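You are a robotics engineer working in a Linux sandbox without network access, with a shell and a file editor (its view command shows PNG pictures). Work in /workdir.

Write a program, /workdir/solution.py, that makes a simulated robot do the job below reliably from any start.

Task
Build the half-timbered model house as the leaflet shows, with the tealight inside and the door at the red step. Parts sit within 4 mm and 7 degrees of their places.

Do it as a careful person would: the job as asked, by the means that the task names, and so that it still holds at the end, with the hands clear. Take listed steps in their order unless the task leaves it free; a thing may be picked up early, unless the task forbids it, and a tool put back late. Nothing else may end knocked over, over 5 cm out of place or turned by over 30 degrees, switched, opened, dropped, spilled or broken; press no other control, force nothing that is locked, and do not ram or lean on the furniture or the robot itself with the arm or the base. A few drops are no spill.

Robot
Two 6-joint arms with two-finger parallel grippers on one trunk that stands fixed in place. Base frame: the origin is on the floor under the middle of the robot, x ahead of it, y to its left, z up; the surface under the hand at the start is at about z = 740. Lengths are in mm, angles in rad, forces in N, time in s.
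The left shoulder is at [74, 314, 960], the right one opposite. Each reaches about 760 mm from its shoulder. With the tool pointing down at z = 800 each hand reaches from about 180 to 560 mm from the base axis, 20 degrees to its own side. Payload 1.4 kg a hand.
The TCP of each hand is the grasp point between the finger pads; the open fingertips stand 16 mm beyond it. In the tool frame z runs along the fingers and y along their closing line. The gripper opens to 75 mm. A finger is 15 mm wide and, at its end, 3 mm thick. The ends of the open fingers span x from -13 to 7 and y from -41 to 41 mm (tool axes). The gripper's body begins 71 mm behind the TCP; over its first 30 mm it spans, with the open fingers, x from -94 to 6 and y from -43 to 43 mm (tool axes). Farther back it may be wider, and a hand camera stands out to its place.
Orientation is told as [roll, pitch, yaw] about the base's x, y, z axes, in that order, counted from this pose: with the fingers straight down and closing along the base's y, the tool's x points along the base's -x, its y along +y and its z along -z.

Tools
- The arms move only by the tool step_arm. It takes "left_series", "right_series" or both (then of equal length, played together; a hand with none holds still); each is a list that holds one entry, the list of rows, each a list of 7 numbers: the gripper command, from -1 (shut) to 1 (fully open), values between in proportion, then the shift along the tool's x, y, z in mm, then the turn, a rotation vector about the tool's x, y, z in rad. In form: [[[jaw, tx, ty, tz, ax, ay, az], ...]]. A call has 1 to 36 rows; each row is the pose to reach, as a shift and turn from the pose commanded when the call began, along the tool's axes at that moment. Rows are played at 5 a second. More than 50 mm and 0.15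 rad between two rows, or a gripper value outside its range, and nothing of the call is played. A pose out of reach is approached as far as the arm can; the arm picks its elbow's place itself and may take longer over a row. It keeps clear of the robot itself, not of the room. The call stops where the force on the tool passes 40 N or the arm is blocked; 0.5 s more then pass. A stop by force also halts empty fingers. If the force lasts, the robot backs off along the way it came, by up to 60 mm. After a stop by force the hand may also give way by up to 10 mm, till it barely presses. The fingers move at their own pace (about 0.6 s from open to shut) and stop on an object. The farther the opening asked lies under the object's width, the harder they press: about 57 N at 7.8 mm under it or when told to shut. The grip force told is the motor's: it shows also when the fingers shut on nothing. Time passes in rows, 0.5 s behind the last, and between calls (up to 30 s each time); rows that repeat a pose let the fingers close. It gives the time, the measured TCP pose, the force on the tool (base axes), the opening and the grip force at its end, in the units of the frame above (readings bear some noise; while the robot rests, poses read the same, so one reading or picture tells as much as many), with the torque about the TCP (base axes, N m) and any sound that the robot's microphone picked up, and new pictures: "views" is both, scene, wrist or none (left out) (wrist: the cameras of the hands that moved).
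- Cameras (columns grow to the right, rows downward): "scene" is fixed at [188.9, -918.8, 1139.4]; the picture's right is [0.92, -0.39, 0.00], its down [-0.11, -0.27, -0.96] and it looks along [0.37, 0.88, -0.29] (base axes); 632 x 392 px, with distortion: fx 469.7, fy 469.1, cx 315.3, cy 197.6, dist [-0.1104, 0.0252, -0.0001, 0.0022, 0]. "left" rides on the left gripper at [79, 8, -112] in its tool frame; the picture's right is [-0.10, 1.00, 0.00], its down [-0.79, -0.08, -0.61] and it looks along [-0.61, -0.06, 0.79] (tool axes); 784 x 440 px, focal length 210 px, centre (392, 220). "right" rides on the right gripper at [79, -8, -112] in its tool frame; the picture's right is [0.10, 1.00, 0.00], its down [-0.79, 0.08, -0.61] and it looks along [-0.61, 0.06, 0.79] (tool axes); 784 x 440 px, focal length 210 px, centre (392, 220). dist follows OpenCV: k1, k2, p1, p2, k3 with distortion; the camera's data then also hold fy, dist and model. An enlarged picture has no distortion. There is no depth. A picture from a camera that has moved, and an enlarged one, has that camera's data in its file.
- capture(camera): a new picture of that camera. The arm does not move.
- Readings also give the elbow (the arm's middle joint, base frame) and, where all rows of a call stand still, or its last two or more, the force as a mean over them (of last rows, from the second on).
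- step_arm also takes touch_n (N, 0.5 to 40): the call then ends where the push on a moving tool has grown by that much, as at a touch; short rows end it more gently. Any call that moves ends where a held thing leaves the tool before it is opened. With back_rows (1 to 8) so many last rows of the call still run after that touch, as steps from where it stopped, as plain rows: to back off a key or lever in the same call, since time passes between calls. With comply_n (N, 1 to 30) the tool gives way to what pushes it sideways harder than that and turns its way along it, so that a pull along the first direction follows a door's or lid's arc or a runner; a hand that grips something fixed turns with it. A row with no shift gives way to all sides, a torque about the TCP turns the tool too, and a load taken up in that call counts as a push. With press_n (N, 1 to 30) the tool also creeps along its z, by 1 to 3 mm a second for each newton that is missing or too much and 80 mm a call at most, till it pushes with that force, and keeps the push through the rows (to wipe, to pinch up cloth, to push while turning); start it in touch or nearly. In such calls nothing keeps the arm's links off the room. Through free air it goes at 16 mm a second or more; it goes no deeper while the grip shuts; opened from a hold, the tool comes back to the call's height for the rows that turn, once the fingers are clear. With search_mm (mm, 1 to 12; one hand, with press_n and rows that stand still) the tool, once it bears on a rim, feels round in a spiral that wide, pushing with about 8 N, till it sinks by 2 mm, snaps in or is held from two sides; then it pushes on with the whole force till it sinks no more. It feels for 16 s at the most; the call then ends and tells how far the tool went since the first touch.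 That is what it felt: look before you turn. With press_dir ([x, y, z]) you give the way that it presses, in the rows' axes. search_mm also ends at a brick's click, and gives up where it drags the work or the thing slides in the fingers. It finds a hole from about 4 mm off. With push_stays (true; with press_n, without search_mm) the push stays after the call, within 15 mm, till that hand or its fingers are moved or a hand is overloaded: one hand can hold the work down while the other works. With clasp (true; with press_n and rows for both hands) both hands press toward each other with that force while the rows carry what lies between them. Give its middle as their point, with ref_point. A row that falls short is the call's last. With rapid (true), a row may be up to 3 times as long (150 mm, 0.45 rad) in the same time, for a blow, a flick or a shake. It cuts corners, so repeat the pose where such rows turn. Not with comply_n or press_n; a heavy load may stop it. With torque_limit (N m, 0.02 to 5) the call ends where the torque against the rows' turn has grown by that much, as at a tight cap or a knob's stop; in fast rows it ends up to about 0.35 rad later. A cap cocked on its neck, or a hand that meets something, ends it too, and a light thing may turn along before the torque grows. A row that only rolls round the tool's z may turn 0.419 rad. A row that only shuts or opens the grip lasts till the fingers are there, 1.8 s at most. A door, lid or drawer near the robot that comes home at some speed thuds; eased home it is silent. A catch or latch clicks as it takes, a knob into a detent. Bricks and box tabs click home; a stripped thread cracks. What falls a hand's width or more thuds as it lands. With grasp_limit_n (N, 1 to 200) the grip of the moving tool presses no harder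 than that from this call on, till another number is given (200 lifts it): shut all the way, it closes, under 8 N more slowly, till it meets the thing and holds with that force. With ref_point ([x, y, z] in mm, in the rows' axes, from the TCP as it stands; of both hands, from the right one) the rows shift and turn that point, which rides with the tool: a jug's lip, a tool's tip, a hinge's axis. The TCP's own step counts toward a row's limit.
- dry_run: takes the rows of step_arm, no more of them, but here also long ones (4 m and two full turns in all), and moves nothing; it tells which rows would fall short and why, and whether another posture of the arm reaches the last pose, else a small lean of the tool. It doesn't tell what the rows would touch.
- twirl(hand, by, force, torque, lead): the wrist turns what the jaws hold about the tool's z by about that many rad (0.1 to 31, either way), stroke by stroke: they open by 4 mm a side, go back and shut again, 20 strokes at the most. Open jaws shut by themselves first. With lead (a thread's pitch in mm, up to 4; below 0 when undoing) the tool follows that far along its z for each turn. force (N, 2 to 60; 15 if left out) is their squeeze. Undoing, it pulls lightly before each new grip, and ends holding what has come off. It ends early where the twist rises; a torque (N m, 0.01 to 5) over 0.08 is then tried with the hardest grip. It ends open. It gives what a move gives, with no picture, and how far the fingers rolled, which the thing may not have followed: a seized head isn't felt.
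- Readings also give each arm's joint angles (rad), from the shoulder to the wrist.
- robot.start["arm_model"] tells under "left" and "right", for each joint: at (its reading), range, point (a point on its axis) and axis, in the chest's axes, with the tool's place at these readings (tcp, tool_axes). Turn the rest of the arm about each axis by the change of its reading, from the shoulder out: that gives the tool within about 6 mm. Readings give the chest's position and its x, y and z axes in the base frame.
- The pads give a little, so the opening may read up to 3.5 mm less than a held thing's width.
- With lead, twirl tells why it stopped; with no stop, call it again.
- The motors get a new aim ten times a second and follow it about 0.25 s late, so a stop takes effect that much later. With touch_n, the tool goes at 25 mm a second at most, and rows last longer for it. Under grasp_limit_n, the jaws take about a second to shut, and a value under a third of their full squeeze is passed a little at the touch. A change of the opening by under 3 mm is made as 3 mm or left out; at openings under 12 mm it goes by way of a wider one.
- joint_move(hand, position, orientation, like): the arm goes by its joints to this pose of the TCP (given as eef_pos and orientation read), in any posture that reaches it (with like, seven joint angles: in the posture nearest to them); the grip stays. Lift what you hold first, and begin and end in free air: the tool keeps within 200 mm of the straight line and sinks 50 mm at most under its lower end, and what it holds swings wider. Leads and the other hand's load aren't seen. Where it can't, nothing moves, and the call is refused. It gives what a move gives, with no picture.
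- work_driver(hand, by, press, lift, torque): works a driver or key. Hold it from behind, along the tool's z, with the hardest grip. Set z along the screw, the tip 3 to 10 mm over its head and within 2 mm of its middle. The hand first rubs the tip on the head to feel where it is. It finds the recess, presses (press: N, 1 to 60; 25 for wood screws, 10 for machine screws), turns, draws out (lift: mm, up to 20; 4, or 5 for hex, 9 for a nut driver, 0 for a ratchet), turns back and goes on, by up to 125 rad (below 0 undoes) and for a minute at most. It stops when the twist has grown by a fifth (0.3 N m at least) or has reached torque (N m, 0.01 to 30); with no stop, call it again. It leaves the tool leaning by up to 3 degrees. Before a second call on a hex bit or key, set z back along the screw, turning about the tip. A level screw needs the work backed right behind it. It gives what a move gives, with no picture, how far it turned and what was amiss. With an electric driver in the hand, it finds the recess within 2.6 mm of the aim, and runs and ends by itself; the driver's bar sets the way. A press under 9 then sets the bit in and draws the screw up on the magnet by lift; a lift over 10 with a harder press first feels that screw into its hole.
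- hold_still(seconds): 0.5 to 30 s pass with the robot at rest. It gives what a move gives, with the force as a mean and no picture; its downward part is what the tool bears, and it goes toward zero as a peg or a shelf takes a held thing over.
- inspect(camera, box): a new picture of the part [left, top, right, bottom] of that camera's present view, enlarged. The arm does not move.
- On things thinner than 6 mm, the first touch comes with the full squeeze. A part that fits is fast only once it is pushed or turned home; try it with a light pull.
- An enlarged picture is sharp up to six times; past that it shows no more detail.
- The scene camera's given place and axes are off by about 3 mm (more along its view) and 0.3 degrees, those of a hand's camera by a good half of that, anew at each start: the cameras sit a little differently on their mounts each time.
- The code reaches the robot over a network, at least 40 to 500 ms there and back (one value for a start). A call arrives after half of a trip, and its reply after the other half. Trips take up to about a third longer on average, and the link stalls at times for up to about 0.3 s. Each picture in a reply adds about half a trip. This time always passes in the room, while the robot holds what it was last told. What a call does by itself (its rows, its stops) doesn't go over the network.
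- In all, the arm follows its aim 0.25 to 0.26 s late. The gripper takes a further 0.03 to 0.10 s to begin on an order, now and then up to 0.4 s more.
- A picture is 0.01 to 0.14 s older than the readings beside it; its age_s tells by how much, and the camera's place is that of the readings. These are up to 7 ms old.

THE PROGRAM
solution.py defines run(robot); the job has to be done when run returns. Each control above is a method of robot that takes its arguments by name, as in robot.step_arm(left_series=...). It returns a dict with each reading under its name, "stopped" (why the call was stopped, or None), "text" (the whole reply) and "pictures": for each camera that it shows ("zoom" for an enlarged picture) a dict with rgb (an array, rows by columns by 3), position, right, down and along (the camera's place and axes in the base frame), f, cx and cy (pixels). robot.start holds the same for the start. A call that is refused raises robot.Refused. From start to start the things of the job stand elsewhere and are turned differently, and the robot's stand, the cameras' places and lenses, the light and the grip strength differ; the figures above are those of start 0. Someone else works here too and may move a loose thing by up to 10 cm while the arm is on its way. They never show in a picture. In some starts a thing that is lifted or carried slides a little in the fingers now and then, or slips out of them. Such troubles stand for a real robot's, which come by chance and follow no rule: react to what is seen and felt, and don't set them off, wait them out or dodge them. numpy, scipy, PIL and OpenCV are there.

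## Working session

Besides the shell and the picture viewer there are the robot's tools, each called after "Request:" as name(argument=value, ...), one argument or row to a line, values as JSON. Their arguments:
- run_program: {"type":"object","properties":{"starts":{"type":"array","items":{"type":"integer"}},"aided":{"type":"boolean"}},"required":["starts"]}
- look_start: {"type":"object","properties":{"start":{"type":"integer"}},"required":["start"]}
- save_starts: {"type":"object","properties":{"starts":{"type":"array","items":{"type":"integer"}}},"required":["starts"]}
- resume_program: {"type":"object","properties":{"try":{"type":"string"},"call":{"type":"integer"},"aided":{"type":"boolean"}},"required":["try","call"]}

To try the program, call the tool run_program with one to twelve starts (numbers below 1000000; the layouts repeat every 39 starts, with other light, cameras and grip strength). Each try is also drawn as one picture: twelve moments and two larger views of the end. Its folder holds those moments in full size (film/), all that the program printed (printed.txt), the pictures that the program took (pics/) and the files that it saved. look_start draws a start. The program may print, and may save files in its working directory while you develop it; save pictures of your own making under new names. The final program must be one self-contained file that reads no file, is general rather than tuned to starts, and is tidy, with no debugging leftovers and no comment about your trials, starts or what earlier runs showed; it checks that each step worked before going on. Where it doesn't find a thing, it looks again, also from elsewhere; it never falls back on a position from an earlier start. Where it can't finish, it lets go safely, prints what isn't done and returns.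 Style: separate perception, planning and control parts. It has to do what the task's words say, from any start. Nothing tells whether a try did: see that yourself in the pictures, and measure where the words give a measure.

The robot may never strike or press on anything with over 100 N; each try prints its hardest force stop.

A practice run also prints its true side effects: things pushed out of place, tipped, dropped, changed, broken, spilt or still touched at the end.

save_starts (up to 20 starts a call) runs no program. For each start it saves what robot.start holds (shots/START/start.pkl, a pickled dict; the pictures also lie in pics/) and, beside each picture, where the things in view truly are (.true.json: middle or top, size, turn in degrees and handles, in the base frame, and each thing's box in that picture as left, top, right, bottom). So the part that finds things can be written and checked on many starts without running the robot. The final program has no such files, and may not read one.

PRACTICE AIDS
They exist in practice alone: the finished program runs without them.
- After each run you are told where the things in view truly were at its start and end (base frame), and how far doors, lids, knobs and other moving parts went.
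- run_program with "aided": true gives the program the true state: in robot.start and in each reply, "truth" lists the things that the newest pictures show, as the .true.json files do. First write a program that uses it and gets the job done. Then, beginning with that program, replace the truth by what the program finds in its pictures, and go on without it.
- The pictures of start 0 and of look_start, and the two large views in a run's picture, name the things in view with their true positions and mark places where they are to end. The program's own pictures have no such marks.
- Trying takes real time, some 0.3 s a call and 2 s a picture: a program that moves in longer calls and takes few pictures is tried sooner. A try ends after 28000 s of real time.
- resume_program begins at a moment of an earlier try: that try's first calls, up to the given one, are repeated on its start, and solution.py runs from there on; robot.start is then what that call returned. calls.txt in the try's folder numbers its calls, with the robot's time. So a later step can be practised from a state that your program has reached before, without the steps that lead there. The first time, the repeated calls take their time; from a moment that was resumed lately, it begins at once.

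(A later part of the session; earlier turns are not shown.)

```bash
cd /workdir && cat src/00_head.py src/10_geometry.py src/20_parts.py
```

```text
"""Builds the half-timbered model house with two camera-guided arms."""

import os

os.environ.setdefault("OPENBLAS_NUM_THREADS", "1")

import contextlib
import functools
import itertools

import cv2
import numpy as np
from scipy.optimize import linear_sum_assignment
from scipy.sparse.csgraph import dijkstra
from scipy.spatial.transform import Rotation

# ======================================================================
# Geometry: poses are 4 x 4 matrices, lengths mm, angles rad
# ======================================================================

DEG = np.pi / 180
UP = np.array([0.0, 0.0, 1.0])


def rot_about(axis, angle):
    i, j = (axis + 1) % 3, (axis + 2) % 3
    out = np.zeros(np.shape(angle) + (3, 3))
    out[..., axis, axis] = 1
    out[..., i, i] = out[..., j, j] = np.cos(angle)
    out[..., j, i] = np.sin(angle)
    out[..., i, j] = -out[..., j, i]
    return out


rot_x, rot_y, rot_z = (functools.partial(rot_about, axis) for axis in range(3))


def rot_exp(vector):
    return cv2.Rodrigues(np.array(vector, float))[0]


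def rot_log(matrix):
    return Rotation.from_matrix(matrix).as_rotvec()


def pose(position=(0, 0, 0), rotation=np.eye(3)):
    """One pose, or a stack of them; most functions here take either."""
    out = np.zeros(np.broadcast_shapes(np.shape(position)[:-1], rotation.shape[:-2]) + (4, 4))
    out[..., :3, :3], out[..., :3, 3], out[..., 3, 3] = rotation, position, 1
    return out


def flat_pose(x, y, z, yaw):
    return pose((x, y, z), rot_z(yaw))


def inverse(t):
    back = np.swapaxes(t[..., :3, :3], -1, -2)
    return pose(-(back @ t[..., :3, 3:])[..., 0], back)


def apply(t, points):
    moved = np.asarray(points, float) @ np.swapaxes(t[..., :3, :3], -1, -2)
    return moved + (t[..., None, :3, 3] if np.ndim(points) > 1 else t[..., :3, 3])


def shifted(t, offset):
    return pose(t[..., :3, 3] + offset, t[..., :3, :3])


def turned_about(t, point, rotation):
    return pose(point, rotation) @ shifted(t, -np.asarray(point))


def twist_pose(twist):
    """The pose of a small motion given as shift and rotation vector."""
    return pose(twist[:3], rot_exp(twist[3:]))


def pose_twist(t):
    return np.r_[t[:3, 3], rot_log(t[:3, :3])]


def blend(a, b, share):
    turn = rot_exp(share * rot_log(a[:3, :3].T @ b[:3, :3]))
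    return pose(a[:3, 3] + share * (b[:3, 3] - a[:3, 3]), a[:3, :3] @ turn)


def gap(a, b):
    """Distance and angle between two poses."""
    cos = (np.trace(a[:3, :3].T @ b[:3, :3]) - 1) / 2
    return np.linalg.norm(a[:3, 3] - b[:3, 3]), np.arccos(np.clip(cos, -1, 1))


def skew(v):
    return np.array([[0, -v[2], v[1]], [v[2], 0, -v[0]], [-v[1], v[0], 0]])


def adjoint(t):
    """Takes a twist in the frame t to the frame that t is given in."""
    out = np.zeros((6, 6))
    out[:3, :3] = out[3:, 3:] = t[:3, :3]
    out[:3, 3:] = skew(t[:3, 3]) @ t[:3, :3]
    return out


def yaw_of(t):
    return np.arctan2(t[1, 0] - t[0, 1], t[0, 0] + t[1, 1])


def wrap(angle, period=2 * np.pi):
    return (angle + period / 2) % period - period / 2


def unit(v):
    return v / np.maximum(np.linalg.norm(v, axis=-1, keepdims=True), 1e-12)


def spread(*deviations):
    """A diagonal covariance."""
    return np.diag(np.square(np.hstack(deviations).astype(float)))


class Solid:
    """A convex body spanned between two outlines with equally many corners."""

    def __init__(self, lower, upper, colour):
        n = len(lower)
        self.corners = np.vstack([lower, upper]).astype(float)
        self.colour = colour
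        faces = [list(range(n)), list(range(n, 2 * n))]
        faces += [[i, (i + 1) % n, n + (i + 1) % n, n + i] for i in range(n)]
        middle = self.corners.mean(0)
        planes, self.faces = [], faces
        for face in faces:
            ring = self.corners[face] - self.corners[face].mean(0)
            normal = unit(np.cross(ring, np.roll(ring, -1, 0)).sum(0))
            normal *= np.sign(normal @ (self.corners[face].mean(0) - middle))
            planes.append(np.r_[normal, (self.corners[face] @ normal).max()])
        self.planes = np.array(planes)
        self.edges = []  # two corners and the two faces that meet there
        for i in range(n):
            j = (i + 1) % n
            self.edges += [(i, j, 0, 2 + i), (n + i, n + j, 1, 2 + i), (j, n + j, 2 + i, 2 + j)]


def prism(outline, low, high, colour, axis=2):
    """An outline in the other two axes, drawn out along one axis."""
    outline = np.array(outline, float)
    return Solid(np.insert(outline, axis, low, 1), np.insert(outline, axis, high, 1), colour)


def rectangle(x0, x1, y0, y1):
    return [(x0, y0), (x1, y0), (x1, y1), (x0, y1)]


def circle(radius, x=0.0, y=0.0, sides=16):
    angles = np.arange(sides) * 2 * np.pi / sides
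    radius = radius * (1 + (np.pi / sides) ** 2 / 3)
    return np.c_[x + radius * np.cos(angles), y + radius * np.sin(angles)]


def block(x0, x1, y0, y1, z0, z1, colour):
    return prism(rectangle(x0, x1, y0, y1), z0, z1, colour)


def taper(lower, upper, z0, z1, colour):
    return Solid(np.insert(np.array(lower, float), 2, z0, 1),
                 np.insert(np.array(upper, float), 2, z1, 1), colour)


class Shape:
    """A union of solids, with points along the edges that a camera can see on it."""

    def __init__(self, solids, round_about_z=False):
        self.solids, self.round_about_z = solids, round_about_z
        self.planes = np.vstack([s.planes for s in solids])
        counts = [len(s.planes) for s in solids]
        self.first = np.r_[0, np.cumsum(counts)[:-1]]
        self.colours = np.array([s.colour for s in solids])
        self.corners = np.vstack([s.corners for s in solids])
        self.low, self.high = self.corners.min(0), self.corners.max(0)
        self.middle = (self.low + self.high) / 2
        self.radius = np.linalg.norm(self.corners - self.middle, axis=1).max()

    def depths(self, points):
        """How far each point lies outside each solid (a lower bound; below 0 inside)."""
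        heights = points @ self.planes[:, :3].T - self.planes[:, 3]
        return np.maximum.reduceat(heights, self.first, axis=1)

    def cast(self, origin, rays):
        """Where rays first meet the shape, in ray lengths, and the colour there."""
        slope = (rays @ self.planes[:, :3].T).astype(np.float32)
        slope[np.abs(slope) < 1e-9] = 1e-9
        reach = (self.planes[:, 3] - self.planes[:, :3] @ origin).astype(np.float32) / slope
        enter = np.maximum.reduceat(np.where(slope < 0, reach, -np.inf), self.first, axis=1)
        leave = np.minimum.reduceat(np.where(slope > 0, reach, np.inf), self.first, axis=1)
        enter[(enter > leave) | (enter < 0)] = np.inf
        nearest = enter.argmin(1)
        return enter[np.arange(len(rays)), nearest], self.colours[nearest]

    def outline(self):
        """Edge points: place, direction, the normals beside them and the length that each stands for."""
        rows = []
        for solid in self.solids:
            for a, b, left, right in solid.edges:
                span = solid.corners[b] - solid.corners[a]
                length = np.linalg.norm(span)
                if length < 0.5:
                    continue
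                count = max(1, int(length / 0.8))
                points = solid.corners[a] + np.outer((np.arange(count) + 0.5) / count, span)
                same = np.r_[span / length, solid.planes[left, :3], solid.planes[right, :3], length / count]
                rows.append(np.c_[points, np.tile(same, (count, 1))])
        rows = np.vstack(rows)
        across = np.cross(rows[:, 3:6], rows[:, 6:9])
        buried = np.ones(len(rows), bool)
        for angle in (np.arange(8) + 0.5) * np.pi / 4:
            probe = rows[:, :3] + 0.2 * (np.cos(angle) * rows[:, 6:9] + np.sin(angle) * across)
            buried &= self.depths(probe).min(1) < 0
        rows = rows[~buried]
        _, single = np.unique(np.round(rows[:, :3] / 0.25 + 0.137), axis=0, return_index=True)
        return rows[np.sort(single)]

    def probes(self):
        """Points along the edges, close enough together to find where two shapes meet."""
        points = [np.linspace(s.corners[a], s.corners[b], int(np.linalg.norm(s.corners[a] - s.corners[b]) / 7) + 2)
                  for s in self.solids for a, b, _, _ in s.edges]
        points = np.unique(np.round(np.vstack(points), 1), axis=0)
        return points[self.depths(points).min(1) > -0.5]

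    def skin(self):
        """Points strewn over the surface: place, normal, colour and the area that each stands for."""
        rng, rows = np.random.default_rng(0), []
        for solid in self.solids:
            for face, plane in zip(solid.faces, solid.planes):
                first, *rest = solid.corners[face]
                for b, c in zip(rest, rest[1:]):
                    area = np.linalg.norm(np.cross(b - first, c - first)) / 2
                    count = int(area / 25) + 1
                    points = rng.dirichlet([1, 1, 1], count) @ np.array([first, b, c])
                    rows.append(np.c_[points, np.tile(np.r_[plane[:3], solid.colour, area / count], (count, 1))])
        rows = np.vstack(rows)
        return rows[self.depths(rows[:, :3] + 0.005 * rows[:, 3:6]).min(1) > 0]

    def cover(self):
        """A few points that stand for the whole surface."""
        points = np.vstack([self.corners, self.probes, self.skin[:, :3]])
        return points[np.unique(np.floor(points / 16), axis=0, return_index=True)[1]]


class Group:
    """Shapes that are taken as one rigid body, each with its pose in the group's frame."""

    def __init__(self, members):
        self.members = members
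        self.round_about_z = all(shape.round_about_z for shape, _ in members)
        self.corners = np.vstack([apply(place, shape.corners) for shape, place in members])

    def posed(self, place):
        return [(shape, place @ inner) for shape, inner in self.members]

    def gather(self, name, vectors):
        """The members' rows of this name in the group's frame; the last column tells the member."""
        blocks = []
        for number, (shape, place) in enumerate(self.members):
            rows = getattr(shape, name).copy()
            for k in range(0, 3 * vectors + 3, 3):
                rows[:, k:k + 3] = rows[:, k:k + 3] @ place[:3, :3].T
            rows[:, :3] += place[:3, 3]
            blocks.append(np.c_[rows, np.full(len(rows), number)])
        return np.vstack(blocks)

    def outline(self):
        return self.gather("outline", 3)

    def skin(self):
        return self.gather("skin", 1)
# ======================================================================
# The kit: what each part looks like, where it can be held, where it goes
# ======================================================================

COLOURS = {
    "unknown": (0, 0, 0), "hand": (30, 30, 30), "table": (70, 86, 64), "wood": (150, 115, 76),
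    "stone": (82, 77, 71), "red": (108, 40, 31), "brass": (110, 78, 20), "dark": (14, 11, 9),
    "timber": (52, 37, 29), "plaster": (135, 130, 118), "brick": (104, 62, 45),
    "green": (40, 80, 55), "blue": (38, 67, 117), "yellow": (157, 137, 71),
}
(UNKNOWN, HAND, TABLE, WOOD, STONE, RED, BRASS, DARK, TIMBER, PLASTER, BRICK, GREEN, BLUE,
 YELLOW) = range(len(COLOURS))

TABLE_Z = 740.0
BOARD_Z = 24.0
FRAME_Z = BOARD_Z + 78.0
GABLE_Z = FRAME_Z + 15.0
RIDGE_Z = GABLE_Z + 66.0
CHIMNEY_Z = RIDGE_Z + 22.0
SOCKETS = [(x, y) for x in (-75, 0, 75) for y in (-45, 45)]
ROOT_HALF = np.sqrt(0.5)


class Kind:
    """A kind of thing.

    A hold is a pad point, the closing direction, the width and a cost. A shove is the point where
    a fingertip goes, the way that it pushes and the height of the wall that it meets (0: it lies on top).
    """

    def __init__(self, name, solids, hull=None, turns=1, holds=(), depth=0.0, stand=0.0, weight=0.2, shoves=()):
        self.name, self.weight, self.shoves = name, weight, shoves
        self.shape = Shape(solids, round_about_z=turns > 4)
        self.hull = self.shape if hull is None else Shape(hull)
        self.turns = [flat_pose(0, 0, 0, 2 * np.pi * k / turns) for k in range(turns)]
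        self.holds = holds
        self.depth = depth  # how far it is guided, along its own z, on the way into its place
        self.stand = stand  # height of its origin over the table when it stands upright


def bar(a, b, width):
    """The outline of a strip between two points."""
    a, b = np.array(a, float), np.array(b, float)
    side = unit(np.array([a[1] - b[1], b[0] - a[0]])) * width / 2
    return [a - side, b - side, b + side, a + side]


def shoves_around(half_x, half_y, along_x, along_y, floor, wall):
    """Shoves against the four walls of a rectangle."""
    return [each for s in (-1, 1) for each in
            [((x, s * half_y, floor), -s * np.pi / 2, wall) for x in along_x]
            + [((s * half_x, y, floor), (s + 1) * np.pi / 2, wall) for y in along_y]]


def shoves_on_top(points):
    return [(point, heading, 0) for point in points for heading in np.arange(12) * np.pi / 6]


def plinth_kind():
    hull = [block(-104.5, 104.5, -74.6, 74.6, 0, 12, STONE), block(-88, 88, -58, 58, 12, BOARD_Z, WOOD),
            block(-59.8, -15.2, -72.8, -58, 12, 20.5, RED)]
    outer, inner = circle(22.8, sides=14), circle(20, sides=14)
    ring = [prism([outer[k - 1], outer[k], inner[k], inner[k - 1]], BOARD_Z, 27.3, BRASS) for k in range(14)]
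    holes = [block(x - 6.45, x + 6.45, y - 6.45, y + 6.45, BOARD_Z - 0.3, BOARD_Z + 0.02, DARK)
             for x, y in SOCKETS]
    shoves = [(point, heading + askew, wall) for askew in (-0.2, 0.2)
              for point, heading, wall in shoves_around(88, 58, (-73, -40, 0, 40, 73), (-43, 0, 43), 12, 12)
              if not (point[1] == -58 and -70 < point[0] < -5)]
    return Kind("plinth", hull + ring + holes, hull + [prism(circle(23.1, sides=8), BOARD_Z, 28, BRASS)],
                weight=12.0, shoves=shoves)


def tealight_kind():
    body = prism(circle(19, sides=32), 0, 18.2, PLASTER)
    flame = [taper(circle(2.9, sides=10), circle(3.9, sides=10), 18.2, 22.5, BRASS),
             taper(circle(3.9, sides=10), circle(1.1, sides=10), 22.5, 32.5, BRASS)]
    hull = [prism(circle(18.8, sides=12), 0, 18.2, PLASTER), block(-3.5, 3.5, -3.5, 3.5, 18.2, 33, BRASS)]
    holds = [((0, 0, z), angle, 38, cost) for angle in np.arange(12) * np.pi / 12
             for z, cost in ((16.0, 0.0), (19.0, 0.6))]
    shoves = [((-19 * np.cos(angle), -19 * np.sin(angle), 2), angle, 16) for angle in np.arange(12) * np.pi / 6]
    return Kind("tealight", [body] + flame, hull, 12, holds, 3.0, shoves=shoves)


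def post_kind(name, peg, corner):
    if corner:
        body = [(-10, 6, -10, 6), (6, 10, -10, -3.6), (-10, -3.6, 6, 10), (3.6, 10, 3.6, 10)]
    else:
        body = [(-6, 6, -3.6, 3.6), (-10, 10, 3.6, 10), (-10, 10, -10, -3.6)]
    tenon = block(-5.8, 5.8, -5.8, 5.8, -11, 0, TIMBER)
    top = 78 + peg
    solids = [block(*sides, 0, 78, TIMBER) for sides in body] + [
        tenon, prism(circle(3.9, sides=12), 78, top - 2, WOOD),
        taper(circle(3.9, sides=12), circle(2.7, sides=12), top - 2, top, WOOD)]
    hull = [block(-10, 10, -10, 10, 0, 78, TIMBER), tenon, prism(circle(4, sides=6), 78, top, WOOD)]
    holds = [((0, 0, z), angle, 20, cost) for angle in (0, np.pi / 2) for z, cost in ((60, 0.0), (68, 0.2))]
    return Kind(name, solids, hull, 1 if corner else 2, holds, 11.0, 11.0)


def panel_kind(name, half, ground, prints):
    solids = [block(-half, half, -2.98, 2.98, 0, 77, WOOD), block(0.02 - half, half - 0.02, -3, 3, 0.02, 76.98, ground)]
    solids += [prism(outline, -3.01 - 0.01 * k, 3.01 + 0.01 * k, colour, 1)
               for k, (outline, colour) in enumerate(prints)]
    holds = [((x, 0, z), np.pi / 2, 6, abs(x) / 40 + cost) for x in (0, -8, 8, -15, 15)
             for z, cost in ((62, 0.0), (69, 0.4))]
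    return Kind(name, solids, [block(-half, half, -3, 3, 0, 77, ground)], 2, holds, 78.0)


def braces(half):
    return [(bar((-half * side, 2.5), (half * side, 74.5), 6.8), TIMBER) for side in (-1, 1)]


def frame_kind():
    beams = [block(-85, 85, 35, 55, 0, 14.8, TIMBER), block(-85, 85, -55, -35, 0, 14.8, TIMBER)]
    beams += [block(x - 10, x + 10, -35, 35, 0, 14.8, TIMBER) for x in (-75, 0, 75)]
    holes = [prism(circle(4.75, x, y, 12), 14.5, 14.82, DARK) for x, y in SOCKETS]
    holds = [((0, y, z), 0, 20, abs(y) / 20 + cost) for y in (0, -12, 12) for z, cost in ((11.5, 0.0), (14.5, 0.6))]
    shoves = shoves_around(85, 55, (-65, 0, 65), (-35, 35), 2, 13) + shoves_around(-65, -35, (-37, 37), (0,), 2, 13)
    return Kind("timber frame", beams + holes, beams, 2, holds, 25.0, weight=0.7, shoves=shoves)


def gable_kind():
    beam = block(-10, 10, -80, 80, 0, 12, TIMBER)
    wall = prism([(-70, 12), (70, 12), (16, 66), (-16, 66)], -4, 4, PLASTER, 0)
    extras, prints = [], [rectangle(-3.6, 3.6, 12, 65.98), rectangle(-40, 40, 34, 39.8)]
    for s in (-1, 1):
        extras.append(prism([(7.7 * s, 66), (16 * s, 66), (7.7 * s, 74.1)], -4, 4, TIMBER, 0))
        extras.append(prism([(70.7 * s, 12), (80 * s, 12), (76.3 * s, 17.6)], -6, 6, TIMBER, 0))
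        prints.append([(60.3 * s, 12), (69.9 * s, 12), (15.9 * s, 65.98), (6.3 * s, 65.98)])
    prints = [prism(outline, -4.02, 4.02, TIMBER, 0) for outline in prints]
    holds = [((0, y, z), 0, 8, cost) for y, z, cost in ((0, 50, 0.0), (0, 58, 0.3), (-20, 48, 0.9), (20, 48, 0.9))]
    shoves = shoves_around(10, 0, (), (-74, 74), 2, 16)
    return Kind("gable", [beam, wall] + extras + prints, [beam, wall] + extras, 2, holds, 10.0, weight=0.45, shoves=shoves)


def ridge_kind():
    hull = [block(-100, 100, -6.9, 6.9, 0, 22, TIMBER),
            taper(rectangle(-69, 69, -6.8, 6.8), rectangle(-70.4, 70.4, -6.8, 6.8), -6, 0, TIMBER),
            block(-3.8, 3.8, -3.8, 3.8, 22, 31.7, WOOD)]
    holds = [((0, 0, z), np.pi / 2, 13.8, cost) for z, cost in ((12, 0.0), (17, 0.3))]
    holds += [((x, 0, 15), np.pi / 2, 13.8, 1.6) for x in (-30, 30)]
    holds += [((0, 0, z), 0, 7.6, cost) for z, cost in ((32.5, 1.2), (34.5, 1.6))]
    return Kind("ridge beam", hull, hull, 2, holds, 8.1, 6.0, 0.45, shoves_around(0, 6.9, (-85, -50, 50, 85), (), -4, 26))


def roof_kind():
    def at(x, up, back=0.0):
        """A point of the dormer, up its front and back from it."""
        return x, -25.6 + ROOT_HALF * (up + back), 6 + ROOT_HALF * (up - back)

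    def pane(half, low, high, proud, colour):
        outline = rectangle(-half, half, low, high)
        return Solid([at(*p, -proud) for p in outline], [at(*p, 0.2) for p in outline], colour)

    front = [(-13.1, 29.5), (13.1, 29.5), (0, 41.6)]
    hull = [block(-100, 100, -42.95, 42.95, 0, 6, RED),
            prism([at(0, 0)[1:], at(0, 29.5)[1:], at(0, 29.5, 29.5)[1:]], -13.1, 13.1, PLASTER, 0),
            Solid([at(*p, 0.05) for p in front], [at(*p, p[1]) for p in front], RED)]
    hull += [block(x - 4, x + 4, -26, 26, -5, 0, WOOD) for x in (-65.5, 65.5)]
    prints = [Solid([at(*p) for p in front], [at(*p, 0.05) for p in front], PLASTER),
              pane(7.8, 7.7, 27.4, 0.02, TIMBER), pane(6.0, 9.5, 25.6, 0.04, YELLOW)]
    holds = [((0, -4.7, z), 0, 26.2, cost) for z, cost in ((16.5, 0.0), (19, 0.4), (21, 1.0))]
    shoves = shoves_around(100, 43, (-85, -50, 50, 85), (0,), -3, 9)
    shoves += shoves_on_top([(x, y, 6) for x in (-60, 60) for y in (-18, 18)])
    return Kind("roof half", hull + prints, hull, 1, holds, 7.5, 5.0, 0.7, shoves)


def chimney_kind():
    solids = [block(-11.8, 11.8, -11.8, 11.8, 0, 34.5, BRICK), block(-13.7, 13.7, -13.7, 13.7, 34.5, 37.5, STONE)]
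    holds = [((-aside * np.sin(angle), aside * np.cos(angle), z), angle, 27.4, cost) for angle in (0, np.pi / 2)
             for aside, z, cost in ((0, 31, 0.0), (0, 36, 0.3), (-9, 37, 1.0), (9, 37, 1.0))]
    return Kind("chimney", solids, solids, 4, holds, 9.7, shoves=shoves_around(12, 12, (-8, 8), (-8, 8), 2, 34))


PLINTH, TEALIGHT, FRAME = plinth_kind(), tealight_kind(), frame_kind()
GABLE, RIDGE, ROOF, CHIMNEY = gable_kind(), ridge_kind(), roof_kind(), chimney_kind()
CORNER_POST, WALL_POST = post_kind("corner post", 25, True), post_kind("wall post", 13, False)
PLASTER_PANEL = panel_kind("plaster panel", 30.9, PLASTER,
                           braces(28.5) + [(rectangle(-30.85, 30.85, 35.4, 41.6), TIMBER)])
BRICK_PANEL = panel_kind("brick panel", 38.45, BRICK, braces(36))
DOOR_PANEL = panel_kind("door panel", 30.9, PLASTER,
                        [(rectangle(-21, 21, 0.1, 66.7), TIMBER), (rectangle(-18, 18, 0.1, 63.4), GREEN)])
WINDOW_PANEL = panel_kind("window panel", 30.9, PLASTER,
                          [(rectangle(-24.7, 24.7, 25.5, 64), BLUE), (rectangle(-12.5, 12.5, 28.5, 61.5), YELLOW),
                           (rectangle(-30.85, 30.85, 20.5, 25.5), TIMBER)])
POST_RACK = Kind("post rack", [block(-75, 75, -48, 48, 0, 16.7, WOOD)])
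PANEL_RACK = Kind("panel rack", [block(-100, 100, -61, 61, 0, 16.7, WOOD)])
RACK_DEPTH = 13.0
LOPSIDED = (PLINTH, ROOF, POST_RACK)  # these look nearly the same when turned half round
TABLE_TOP = Shape([block(-3000, 3000, -3000, 3000, TABLE_Z - 30, TABLE_Z, TABLE)])

RACKED = {
    POST_RACK: [(kind, flat_pose(x, y, 17, yaw * DEG)) for kind, x, y, yaw in (
        (CORNER_POST, -52, 26, 0), (CORNER_POST, 0, 26, -90), (CORNER_POST, 52, 26, 0),
        (CORNER_POST, -52, -26, -90), (WALL_POST, 0, -26, 0), (WALL_POST, 52, -26, -90))],
    PANEL_RACK: [(kind, pose((x, y, 4))) for kind, x, y in (
        (DOOR_PANEL, -54, -46), (WINDOW_PANEL, 54, -46), (PLASTER_PANEL, -54, 0),
        (PLASTER_PANEL, 54, 0), (BRICK_PANEL, -54, 46), (BRICK_PANEL, 54, 46))],
}


def roof_seat(yaw):
    """A roof half lies on the gables' slopes with its eave against their stops."""
    eave = pose((0, -70.3, GABLE_Z + 11.7), rot_x(45 * DEG))
    return flat_pose(0, 0, 0, yaw) @ eave @ pose((0, 42.95, 0))


# The parts that a part rests on, and the points on them that decide where it goes.
CARRIERS = {
    GABLE: (FRAME, [(x, y, 15) for x, y in SOCKETS]),
    RIDGE: (GABLE, [(0, 0, 66)]),
    ROOF: (GABLE, [(0, 0, 45)]),
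    CHIMNEY: (RIDGE, [(-4, 0, 28), (4, 0, 28)]),
}
ENTRY_SHIFTS = {ROOF: (0.0, 2.2)}  # where the way in lies beside the place itself

# The leaflet's steps: the parts of each, with their places on the plinth.
LEAFLET = [
    [(TEALIGHT, pose((0, 0, BOARD_Z)))],
    [(CORNER_POST, flat_pose(x, y, BOARD_Z, yaw * DEG))
     for x, y, yaw in ((-75, -45, 0), (75, -45, 90), (75, 45, 180), (-75, 45, -90))],
    [(WALL_POST, pose((0, y, BOARD_Z))) for y in (-45, 45)],
    [(PLASTER_PANEL, pose((x, 45, BOARD_Z))) for x in (-37.5, 37.5)],
    [(BRICK_PANEL, flat_pose(x, 0, BOARD_Z, 90 * DEG)) for x in (-75, 75)],
    [(WINDOW_PANEL, pose((37.5, -45, BOARD_Z))), (DOOR_PANEL, pose((-37.5, -45, BOARD_Z)))],
    [(FRAME, pose((0, 0, FRAME_Z)))],
    [(GABLE, pose((x, 0, GABLE_Z))) for x in (-75, 75)],
    [(RIDGE, pose((0, 0, RIDGE_Z)))],
    [(ROOF, roof_seat(yaw)) for yaw in (0, np.pi)],
    [(CHIMNEY, pose((0, 0, CHIMNEY_Z)))],
]
```

```bash
cd /workdir && cat src/50_room.py src/55_plan.py
```

```text
# ======================================================================
# Planning: keeping clear of things
# ======================================================================

TRAVEL_GAP = 15.0
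SPARE_GAP = 22.0  # on top of that, where it costs no long detour
LINK_GAP = 55.0
NEAR = 10.0  # clearances beyond this are all as good
PILLAR = Shape([prism(circle(65, sides=8), -110, 130, HAND)])
JOINT_WEIGHTS = np.array([450.0, 450.0, 350.0, 250.0, 200.0, 150.0])  # mm of travel for one rad


def raise_to_top(heights, shape, place):
    """Raises a height map to the top of a shape."""
    for solid in shape.solids:
        corners = apply(place, solid.corners)
        (i0, j0), (i1, j1) = cells_of(corners.min(0) - CELL), cells_of(corners.max(0) + CELL) + 1
        normals = solid.planes[:, :3] @ place[:3, :3].T
        offsets = solid.planes[:, 3] + normals @ place[:3, 3] + 0.55 * CELL * np.hypot(*normals[:, :2].T)
        rise = np.where(np.abs(normals[:, 2]) < 1e-6, 1e-6, normals[:, 2])
        levels = (offsets - MAP_POINTS[i0:i1, j0:j1] @ normals[:, :2].T) / rise
        top = levels[..., rise > 0].min(-1, initial=corners[:, 2].max())
        bottom = levels[..., rise < 0].max(-1, initial=corners[:, 2].min())
        heights[i0:i1, j0:j1] = np.maximum(heights[i0:i1, j0:j1], np.where(top >= bottom, top, 0))


def probe_depth(probing, probed, places):
    """How near the edges of one shape, at these poses in another's frame, come to that other."""
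    points = apply(places, probing.probes).reshape(-1, 3)
    points = points[((points > probed.low - NEAR) & (points < probed.high + NEAR)).all(1)]
    return probed.depths(points).min() if len(points) else NEAR


def clearance(movers, tools, bodies):
    """How near shapes that ride on the tool come to the bodies, over these poses of the tool."""
    least = NEAR
    for shape, inner in movers:
        places = tools @ inner
        corners = apply(places, shape.corners)
        low, high = corners.min((0, 1)) - NEAR, corners.max((0, 1)) + NEAR
        for body in bodies:
            if (body.low < high).all() and (body.high > low).all():
                within = body.back @ places
                least = min(least, probe_depth(shape, body.shape, within), probe_depth(body.shape, shape, inverse(within)))
                if least < 0:
                    return least
    return least


def cover_of(movers):
    return np.vstack([apply(inner, shape.cover) for shape, inner in movers])


class Body:
    """A shape that stands still."""

    def __init__(self, shape, place):
        self.shape, self.place, self.back = shape, place, inverse(place)
        corners = apply(place, shape.corners)
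        self.low, self.high = corners.min(0), corners.max(0)


class Room:
    """What one arm has to keep clear of: exactly near things, and by height maps on the way."""

    def __init__(self, hand, floor, bodies, heights=None):
        self.hand, self.floor, self.bodies = hand, floor, bodies
        self.heights = floor.copy() if heights is None else heights
        for body in bodies if heights is None else ():
            raise_to_top(self.heights, body.shape, body.place)

    def including(self, body):
        heights = self.heights.copy()
        raise_to_top(heights, body.shape, body.place)
        return Room(self.hand, self.floor, self.bodies + [body], heights)

    def hand_ceiling(self):
        heights = self.heights.copy()
        raise_to_top(heights, PILLAR, pose(arm_base(self.hand.side)))
        return cv2.dilate(heights, disc(TRAVEL_GAP)) + TRAVEL_GAP

    def link_ceiling(self):
        return cv2.dilate(self.heights, disc(LINK_GAP)) + LINK_GAP

    def link_headroom(self, points):
        balls = link_balls(points)
        return (balls[..., 2] - look_up(self.link_ceiling, balls)).min(-1)

    def headroom(self, q, cover):
        """How far the arm, and these points on its tool, stay above what travel has to clear."""
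        points, _, tools = chain(q, self.hand.side)
        moved = apply(tools, cover)
        return np.minimum((moved[..., 2] - look_up(self.hand_ceiling, moved)).min(-1), self.link_headroom(points))

    def floor_clearance(self, movers, tools):
        moved = apply(tools, cover_of(movers))
        corners = apply(tools, np.vstack([apply(inner, shape.corners) for shape, inner in movers]))
        return min((moved[..., 2] - look_up(self.floor, moved)).min(), corners[..., 2].min() - TABLE_Z)

    def way_to_free_air(self, tool, guided, direction, cover, least):
        """Offsets that lead the tool by a guided shift, and then along a direction, into free air."""
        first = np.linspace(0, 1, 2 + int(np.linalg.norm(guided) / 15))[:, None] * guided
        offsets = np.vstack([first, guided + np.arange(6, 220, 6)[:, None] * direction])
        q = joints_for(shifted(tool, offsets), self.hand.side)
        within = np.cumprod(joint_room(self.hand.reading_for(q)) > 0).sum()
        earliest = len(first) - 1 + int(np.ceil(least / 6))
        if within <= earliest:
            return None
        free = np.flatnonzero(self.headroom(q[earliest:within], cover) >= 0)
        if not len(free) or self.link_headroom(chain(q[0], self.hand.side)[0]) < -8:
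            return None
        return offsets[:earliest + free[0] + 1], len(first) - 1

    def stopovers(self, start, goal, rng):
        """Postures through which a route may lead: some over each of its ends, and some at random."""
        side, nodes = self.hand.side, []
        for end in (start, goal):
            tool = forward(end, side)
            outward = unit((tool[:3, 3] - arm_base(side)) * (1, 1, 0))
            offsets = [UP * rise + outward * reach for rise in (40, 90, 150, 220) for reach in (0, -0.7 * rise, 0.5 * rise)]
            nodes += list(joints_for(shifted(tool, offsets), side)) + list(end - np.outer((0.12, 0.3, 0.5), np.eye(6)[1]))
        shares = np.clip(rng.uniform(-0.4, 1.4, (120, 1)), 0, 1)
        jitter = rng.normal(size=(120, 6)) * [0.15, 0.2, 0.3, 0.3, 0.15, 0.2] + [0, -0.45, 0.1, 0.05, 0, 0]
        nodes = np.vstack([nodes, start + shares * (goal - start) + jitter * rng.uniform(0.4, 1.5, (120, 1))])
        return np.clip(nodes, JOINT_LOW + 0.1, JOINT_HIGH - 0.1)

    def route(self, start, goal, cover, rng):
        """Corners of a path in joint angles, and how deep it dips below the travel clearance."""
        ends = np.array([start, goal])
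        allowance = np.minimum(self.headroom(ends, cover), 0)

        def dips(a, b):
            """How far a straight piece lies under the clearance that it needs, and under the one it should have."""
            for spacing in (45, 12):
                q = np.linspace(a, b, int(np.linalg.norm((b - a) * JOINT_WEIGHTS) / spacing) + 3)
                from_ends = np.linalg.norm((q[:, None] - ends) * JOINT_WEIGHTS, axis=2)
                wanted = [np.where(from_ends < 50, allowance, 0).min(1) - 1, np.minimum(0.2 * from_ends.min(1) - 6, SPARE_GAP)]
                lack = np.maximum(wanted - self.headroom(q, cover), 0).max(1)
                if lack[0] > 0:
                    break
            return lack

        if dips(start, goal).max() < 3:
            return [start, goal], 0.0
        nodes = self.stopovers(start, goal, rng)
        nodes = np.vstack([ends, nodes[self.headroom(nodes, cover) > 8][:60]])
        lengths = np.linalg.norm((nodes[:, None] - nodes) * JOINT_WEIGHTS, axis=2) + 30
        known = {}
        while True:
            previous = dijkstra(lengths, indices=1, return_predecessors=True)[1]
            path = [0]
            while path[-1] != 1:
                path.append(previous[path[-1]])
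            edges = [tuple(sorted(edge)) for edge in zip(path, path[1:])]
            fresh = [edge for edge in edges if edge not in known]
            if not fresh:
                return list(nodes[path]), max(known[edge][0] for edge in edges)
            for i, j in fresh:
                known[i, j] = dips(nodes[i], nodes[j])
                lengths[i, j] = lengths[j, i] = lengths[i, j] + known[i, j] @ (400, 8)
# ======================================================================
# Planning: which hand takes a part how, and the ways to and from it
# ======================================================================

LEANS = np.r_[-70:-40:5, -40:40:10, 40:71:5] * DEG
SLACK_TURNS = np.array([-45, -30, -15, 15, 30, 45]) * DEG  # the closing fingers turn a loose part
SLACK_TILTS = np.array([-9, -6, -3, 3, 6, 9]) * DEG  # a racked part gives way in its slot
REGRASP_COST = 2.5
ENTRY_GAP = 3.0
HAND_CORNERS = np.vstack([PALM.corners, CAMERA_MOUNT.corners])


class Goal:
    """A pose for a part on a support (None: the table), which guides it over the given depth."""

    def __init__(self, support, place, depth, final=False):
        self.support, self.place, self.depth, self.final = support, place, depth, final

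    @property
    def pose(self):
        return self.place if self.support is None else self.support.pose @ self.place

    def variants(self, kind):
        return [Goal(self.support, self.place @ turn, self.depth, self.final) for turn in kind.turns]


class Grips:
    """Ways to hold a kind of part: the tool's poses in the part's frame, with widths and costs."""

    def __init__(self, kind):
        rows = [(point, angle - np.pi / 2 + flip, lean, width, cost + 0.7 * (lean / (45 * DEG)) ** 2)
                for point, angle, width, cost in kind.holds for flip in (0, np.pi) for lean in LEANS]
        self.pads, rolls, leans, self.widths, self.costs = (np.array(column, float) for column in zip(*rows))
        turns = rot_z(rolls) @ rot_y(leans) @ FINGERS_DOWN
        self.tools = pose(self.pads - PAD * turns[:, :, 2], turns)
        self.usual = (np.round(leans / DEG) % 10 == 0) & (self.costs - 0.7 * (leans / (45 * DEG)) ** 2 < 0.39)


grips_for = functools.cache(Grips)


def guided_depth(thing):
    """How far a thing has to be drawn out of where it is."""
    if thing.support is None:
        return 0.0
    return thing.kind.depth if thing.support.kind is PLINTH else RACK_DEPTH


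def posture_costs(hand, tools, margin=0.0):
    """The cost of reaching each tool pose; infinite where the arm can't."""
    q = joints_for(tools, hand.side)
    costs = np.full(q.shape[:-1], np.inf)
    near = joint_room(q) > -0.12
    q = q[near]
    room = joint_room(q - hand.error_at(q)) - margin
    costs[near] = np.where(room > 0, 1.5 * np.maximum(1 - room / 0.4, 0) ** 2 + 0.4 * (q[:, 4] - np.pi / 2) ** 2, np.inf)
    return costs


def free_height(depth):
    """About how far a part that is guided over this depth has to rise to be carried off."""
    return depth + (45 if depth > 50 else 18)


def station_costs(room, tools, ways, depth):
    """Rough costs of working at these tool poses, with a part that is guided along the ways."""
    costs = posture_costs(room.hand, shifted(tools, ways * free_height(depth)))
    near = np.isfinite(costs)
    corners = apply(tools[near], HAND_CORNERS)
    clear = (corners[..., 2] - look_up(room.heights, corners)).min(-1) > 0
    costs[near] = np.where(clear, (costs[near] + posture_costs(room.hand, tools[near])) / 2, np.inf)
    return costs


def tightness(distance, least):
    return np.inf if distance < least else 1.5 * max(0.0, 1 - distance / NEAR) ** 2


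class Leg:
    """Corners of a way from a station into free air, as shifts of the tool, and the hand's opening on it."""

    def __init__(self, cost=np.inf, corners=(), opening=FULL_OPENING):
        self.cost, self.corners, self.opening = cost, corners, opening


def empty_leg(room, part, tool, openings):
    """The best way for the open hand to a part that stands in the room, or away from it."""
    across = tool[:3, 1]
    upward = unit(UP - across * across[2])
    directions = [-tool[:3, 2]] + ([upward] if upward @ tool[:3, 2] > -0.97 else [])
    best, crowded = Leg(), room.including(part)
    for (opening, cost), direction in itertools.product(openings, directions):
        movers = hand_bodies(opening)
        way = cost < best.cost and crowded.way_to_free_air(tool, np.zeros(3), direction, cover_of(movers), 30)
        if not way:
            continue
        tools = shifted(tool, way[0][1::2])
        cost += np.linalg.norm(way[0][-1]) / 400
        cost += tightness(min(room.floor_clearance(movers[2:], tools), clearance(movers[2:], tools, crowded.bodies)), 3.5)
        if cost < best.cost and min(room.floor_clearance(movers[:2], tools), clearance(movers[:2], tools, [part])) > 0.4:
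            cost += tightness(clearance(movers[:2], tools, room.bodies), 2.0)
            if cost < best.cost:
                best = Leg(cost, [way[0][-1]], opening)
    return best


def laden_leg(room, kind, grip, width, tool, depth):
    """The best way for a hand with a part in it between free air and the part's seat."""
    held = [(kind.hull, inverse(grip))]
    movers = hand_bodies(width)
    out = (tool @ inverse(grip))[:3, 2] if depth else UP
    home = unit((arm_base(room.hand.side) - tool[:3, 3]) * [1, 1, 0])
    guided = out * (depth + ENTRY_GAP)
    for cost, direction in ((0.0, out), (0.2, unit(UP + 0.5 * home)), (0.4, unit(UP + 1.5 * home))):
        way = room.way_to_free_air(tool, guided, direction, cover_of(movers + held), 10)
        if not way:
            continue
        offsets, entry = way
        tools = shifted(tool, offsets)
        if cost and clearance(held, tools[entry + 1::2], room.bodies) < 1.2:
            continue
        cost += tightness(min(room.floor_clearance(movers[2:], tools[:1]), clearance(movers[2:], tools[::2], room.bodies)), 3.5)
        cost += tightness(clearance(movers[:2], tools[::2], room.bodies), 2.0)
        if np.isfinite(cost):
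            return Leg(cost, [guided, offsets[-1]], width)
    return Leg()


class Taking:
    """A hand takes a part: the grip that it ends with, and the tool's pose on the part as it lies."""

    def __init__(self, room, kind, place, depth, grip, station, width, cost):
        self.hand, self.grip, self.station, self.width = room.hand, grip, station, width
        tool = place @ station
        slack = gap(grip, station)[1]
        gaps = (FULL_OPENING,) if slack > 12 * DEG else (24, 14)
        self.approach = empty_leg(room, Body(kind.hull, place), tool,
                                  [(min(width + extra, FULL_OPENING), 0.6 * k) for k, extra in enumerate(gaps)])
        self.lift = laden_leg(room, kind, grip, width, tool, depth) if np.isfinite(self.approach.cost) else Leg()
        self.cost = cost + self.approach.cost + self.lift.cost


class Setting:
    """A hand sets a part down at a goal."""

    def __init__(self, room, kind, goal, grip, width, cost=0.0):
        self.hand, self.goal = room.hand, goal
        tool = goal.pose @ grip
        self.entry = laden_leg(room, kind, grip, width, tool, goal.depth)
        openings = [(min(width + extra, FULL_OPENING), 0.4 * k) for k, extra in enumerate((18, 11))]
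        self.retreat = empty_leg(room, Body(kind.hull, goal.pose), tool, openings) if np.isfinite(self.entry.cost) else Leg()
        self.cost = cost + self.entry.cost + self.retreat.cost


class Takings:
    """All ways for one hand to take a part that lies at a given pose, checked only when asked for."""

    def __init__(self, room, kind, place, depth, slack=True):
        self.room, self.kind, self.place, self.depth = room, kind, place, depth
        self.grips = grips = grips_for(kind)
        tweaks = [(np.eye(3), 0.0)]
        if slack and depth == 0 and len(kind.turns) < 4:
            tweaks += [(rot_exp(place[2, :3] * angle), 1.5 + abs(angle) / (15 * DEG)) for angle in SLACK_TURNS]
        elif slack and depth == RACK_DEPTH:
            along = np.cross(grips.tools[:, :3, 1], UP)
            tweaks += [(Rotation.from_rotvec(along * angle).as_matrix(), 0.3 + (angle / (4.5 * DEG)) ** 2) for angle in SLACK_TILTS]
        self.stations = np.array([turned_about(grips.tools, grips.pads, turn) for turn, _ in tweaks])
        self.rough = station_costs(room, place @ self.stations, place[:3, 2] if depth else UP, depth)
        self.rough += grips.costs + np.array([cost for _, cost in tweaks])[:, None]
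        self.costs = self.rough.min(0)
        self.checked = {}

    def check(self, number):
        """The best real taking with this grip; its cost replaces the rough one."""
        if number not in self.checked:
            grips = self.grips
            tries = [Taking(self.room, self.kind, self.place, self.depth, grips.tools[number], self.stations[k, number],
                            grips.widths[number], self.rough[k, number])
                     for k in np.argsort(self.rough[:, number])[:2] if np.isfinite(self.rough[k, number])]
            self.checked[number] = min(tries, key=lambda each: each.cost)
            self.costs[number] = self.checked[number].cost
        return self.checked[number]

    def least_cost(self, most=6):
        for _ in range(most):
            if np.isinf(self.costs.min()) or self.costs.argmin() in self.checked:
                break
            self.check(self.costs.argmin())
        return min((each.cost for each in self.checked.values()), default=np.inf)


class Settings:
    """All ways for one hand to set a part down at a goal, checked only when asked for."""

    def __init__(self, room, kind, goal, wanted=slice(None)):
        self.room, self.kind, self.goals, self.grips = room, kind, goal.variants(kind), grips_for(kind)
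        tools = np.array([each.pose for each in self.goals])[:, None] @ self.grips.tools[wanted]
        self.costs = np.full((len(self.goals), len(self.grips.tools)), np.inf)
        self.costs[:, wanted] = station_costs(room, tools, goal.pose[:3, 2], goal.depth)
        self.checked = {}

    def check(self, turn, number):
        if (turn, number) not in self.checked:
            self.checked[turn, number] = Setting(self.room, self.kind, self.goals[turn], self.grips.tools[number],
                                                 self.grips.widths[number], self.costs[turn, number])
            self.costs[turn, number] = self.checked[turn, number].cost
        return self.checked[turn, number]


class Transfer:
    def __init__(self, taking=None, setting=None):
        self.taking, self.setting, self.thing = taking, setting, None
        self.cost = np.inf if taking is None else taking.cost + setting.cost


def rough_cost(pairs):
    return min((takings.costs + settings.costs).min() for takings, settings in pairs)


def best_transfer(pairs, most=60, limit=np.inf):
    """The cheapest transfer among pairs of takings and settings of the same hand."""
    best = Transfer()
    for _ in range(most):
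        totals = [takings.costs + settings.costs for takings, settings in pairs]
        pick = int(np.argmin([total.min() for total in totals]))
        if totals[pick].min() >= min(best.cost - 0.5, limit):
            break
        (takings, settings), (turn, number) = pairs[pick], np.unravel_index(totals[pick].argmin(), totals[pick].shape)
        if np.isfinite(takings.check(number).cost):
            best = min(best, Transfer(takings.check(number), settings.check(turn, number)), key=lambda each: each.cost)
    return best


class Planner:
    def __init__(self, world):
        self.world, self.ground = world, None
        self.waiting = {}  # for each hand, the joint angles at which it waits while the other works

    def standing(self, without=()):
        """The robot's stand and the things, but for some; those in a hand or lost don't count."""
        return [Body(STAND, np.eye(4))] + [Body(thing.kind.hull, thing.pose) for thing in self.world.things
                                           if thing not in without and thing.support not in self.world.hands and thing.known]

    def free_table(self, bodies, overhang):
        """How far each cell of the map lies from these bodies, from foreign things and from the table's edge."""
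        return np.minimum(distance_within(Room(None, self.ground.heights, bodies).heights <= TABLE_Z),
                          self.ground.inland + overhang)

    def room(self, hand, without=(), other_joints=None):
        """The room for one hand, without some things."""
        other, = (each for each in self.world.hands if each is not hand)
        points, _, tool = chain(self.waiting[other] if other_joints is None else other_joints, other.side)
        bodies = self.standing(without) + [Body(PILLAR, pose(arm_base(other.side)))]
        bodies += [Body(shape, tool @ inner) for shape, inner in hand_bodies(FULL_OPENING)]
        bodies += [Body(LINK_BALL, pose(centre)) for centre in link_balls(points)]
        return Room(hand, self.ground.heights, bodies)

    def takings(self, thing):
        return [Takings(self.room(hand, [thing]), thing.kind, thing.pose, guided_depth(thing)) for hand in self.world.hands]

    @staticmethod
    def pairs(all_takings, goal):
        return [(takings, Settings(takings.room, takings.kind, goal, np.isfinite(takings.costs))) for takings in all_takings]

    def next_transfer(self, things, goals):
        """Which of the like things to move next, toward which of the goals, and how; None if there is no way."""
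        takings = [self.takings(thing) for thing in things]
        pairs = [[self.pairs(each, goal) for goal in goals] for each in takings]
        rough = np.minimum([[rough_cost(each) for each in row] for row in pairs], 20)
        matched = sorted(zip(*linear_sum_assignment(rough ** 2)), key=lambda match: rough[match])
        best = Transfer()
        for i, j in matched:
            transfer = best_transfer(pairs[i][j], limit=best.cost)
            if transfer.cost < best.cost:
                best, transfer.thing = transfer, things[i]
            if best.cost < 2 * REGRASP_COST:
                return best
        for i, j in matched:
            cost, transfer = self.regrasp(things[i], takings[i], goals[j], best.cost)
            if cost < best.cost:
                transfer.thing = things[i]
                return transfer
        return best if best.thing else None

    def rests_for(self, thing, bodies):
        """Goals at which a part can be left standing for a new grip."""
        kind = thing.kind
        racks = [(rack, place) for rack in self.world.things for racked, place in RACKED.get(rack.kind, ())
                 if np.allclose(racked.hull.high[:2], kind.hull.high[:2]) and kind.depth == racked.depth]
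        if racks:
            turns = np.arange(2) * np.pi / 2 if kind.stand else [0]
            goals = [Goal(rack, place @ pose(rotation=rot_z(turn)), RACK_DEPTH) for rack, place in racks for turn in turns
                     if all(gap(rider.place, place)[0] > 15 for rider in self.world.riders(rack) if rider is not thing)]
            return goals + [Goal(each.support, each.place @ pose(rotation=rot_z(np.pi)), each.depth)
                            for each in goals if len(kind.turns) == 1]
        rng = np.random.default_rng(0)
        places = pose(np.c_[rng.uniform((200, -520), (560, 520), (1500, 2)), np.full(1500, TABLE_Z + kind.stand)],
                      rot_z(rng.uniform(-np.pi, np.pi, 1500)))
        points = apply(places, kind.hull.cover)
        free = self.free_table(bodies, 10)
        return [Goal(None, place, 0.0) for place in places[look_up(free, points).min(1) > 22][:120]]

    def regrasp(self, thing, takings, goal, limit=np.inf):
        """The cost of reaching a goal by way of a rest, and the transfer to that rest."""
        kind = thing.kind
        for each in takings:
            for number in np.argsort(each.costs)[:25]:
                if np.isfinite(each.costs[number]) and sum(np.isfinite(t.cost) for t in each.checked.values()) < 8:
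                    each.check(number)
            each.costs[[number not in each.checked for number in range(len(each.costs))]] = np.inf
        finals = [Settings(each.room, kind, goal) for each in takings]
        options = []
        for rest in self.rests_for(thing, self.standing([thing])):
            first = self.pairs(takings, rest)
            if rough_cost(first) < limit:
                second = [(Takings(each.room, kind, rest.pose, rest.depth, False), each) for each in finals]
                options.append((rough_cost(first) + rough_cost(second) + REGRASP_COST, first, second))
        best = limit, Transfer()
        for rough, first, second in sorted(options, key=lambda option: option[0])[:12]:
            if rough > best[0] - 1.5:
                break
            there = best_transfer(first, 12)
            cost = there.cost + REGRASP_COST + (best_transfer(second, 20).cost if there.cost < best[0] else 0)
            if cost < best[0]:
                best = cost, there
        return best

    def clearing(self, thing, kept_free):
        """A transfer that takes a part off some room that is needed, to where it is easy to take again."""
        takings = self.takings(thing)
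        later = [each.room.including(kept_free[-1]) for each in takings]
        options = [self.pairs(takings, rest) for rest in self.rests_for(thing, self.standing([thing]) + kept_free)]
        best = Transfer()
        for pairs in sorted(options, key=rough_cost)[:12]:
            transfer = best_transfer(pairs, 12)
            if transfer.cost < best.cost:
                transfer.cost += min(Takings(room, thing.kind, transfer.setting.goal.pose, 0.0, False).least_cost() for room in later)
                best = min(best, transfer, key=lambda each: each.cost)
        best.thing = thing
        return best if np.isfinite(best.cost) else None

    def setting_for(self, hand, thing, goals):
        """The best way to set down a held thing as it now sits in the fingers."""
        room, grip = self.room(hand), inverse(thing.place)
        costs = [station_costs(room, (goal.pose @ grip)[None], goal.pose[:3, 2], goal.depth)[0] for goal in goals]
        tries = [Setting(room, thing.kind, goals[k], grip, hand.opening, costs[k])
                 for k in np.argsort(costs)[:8] if np.isfinite(costs[k])]
        return min((each for each in tries if np.isfinite(each.cost)), key=lambda each: each.cost, default=None)
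```

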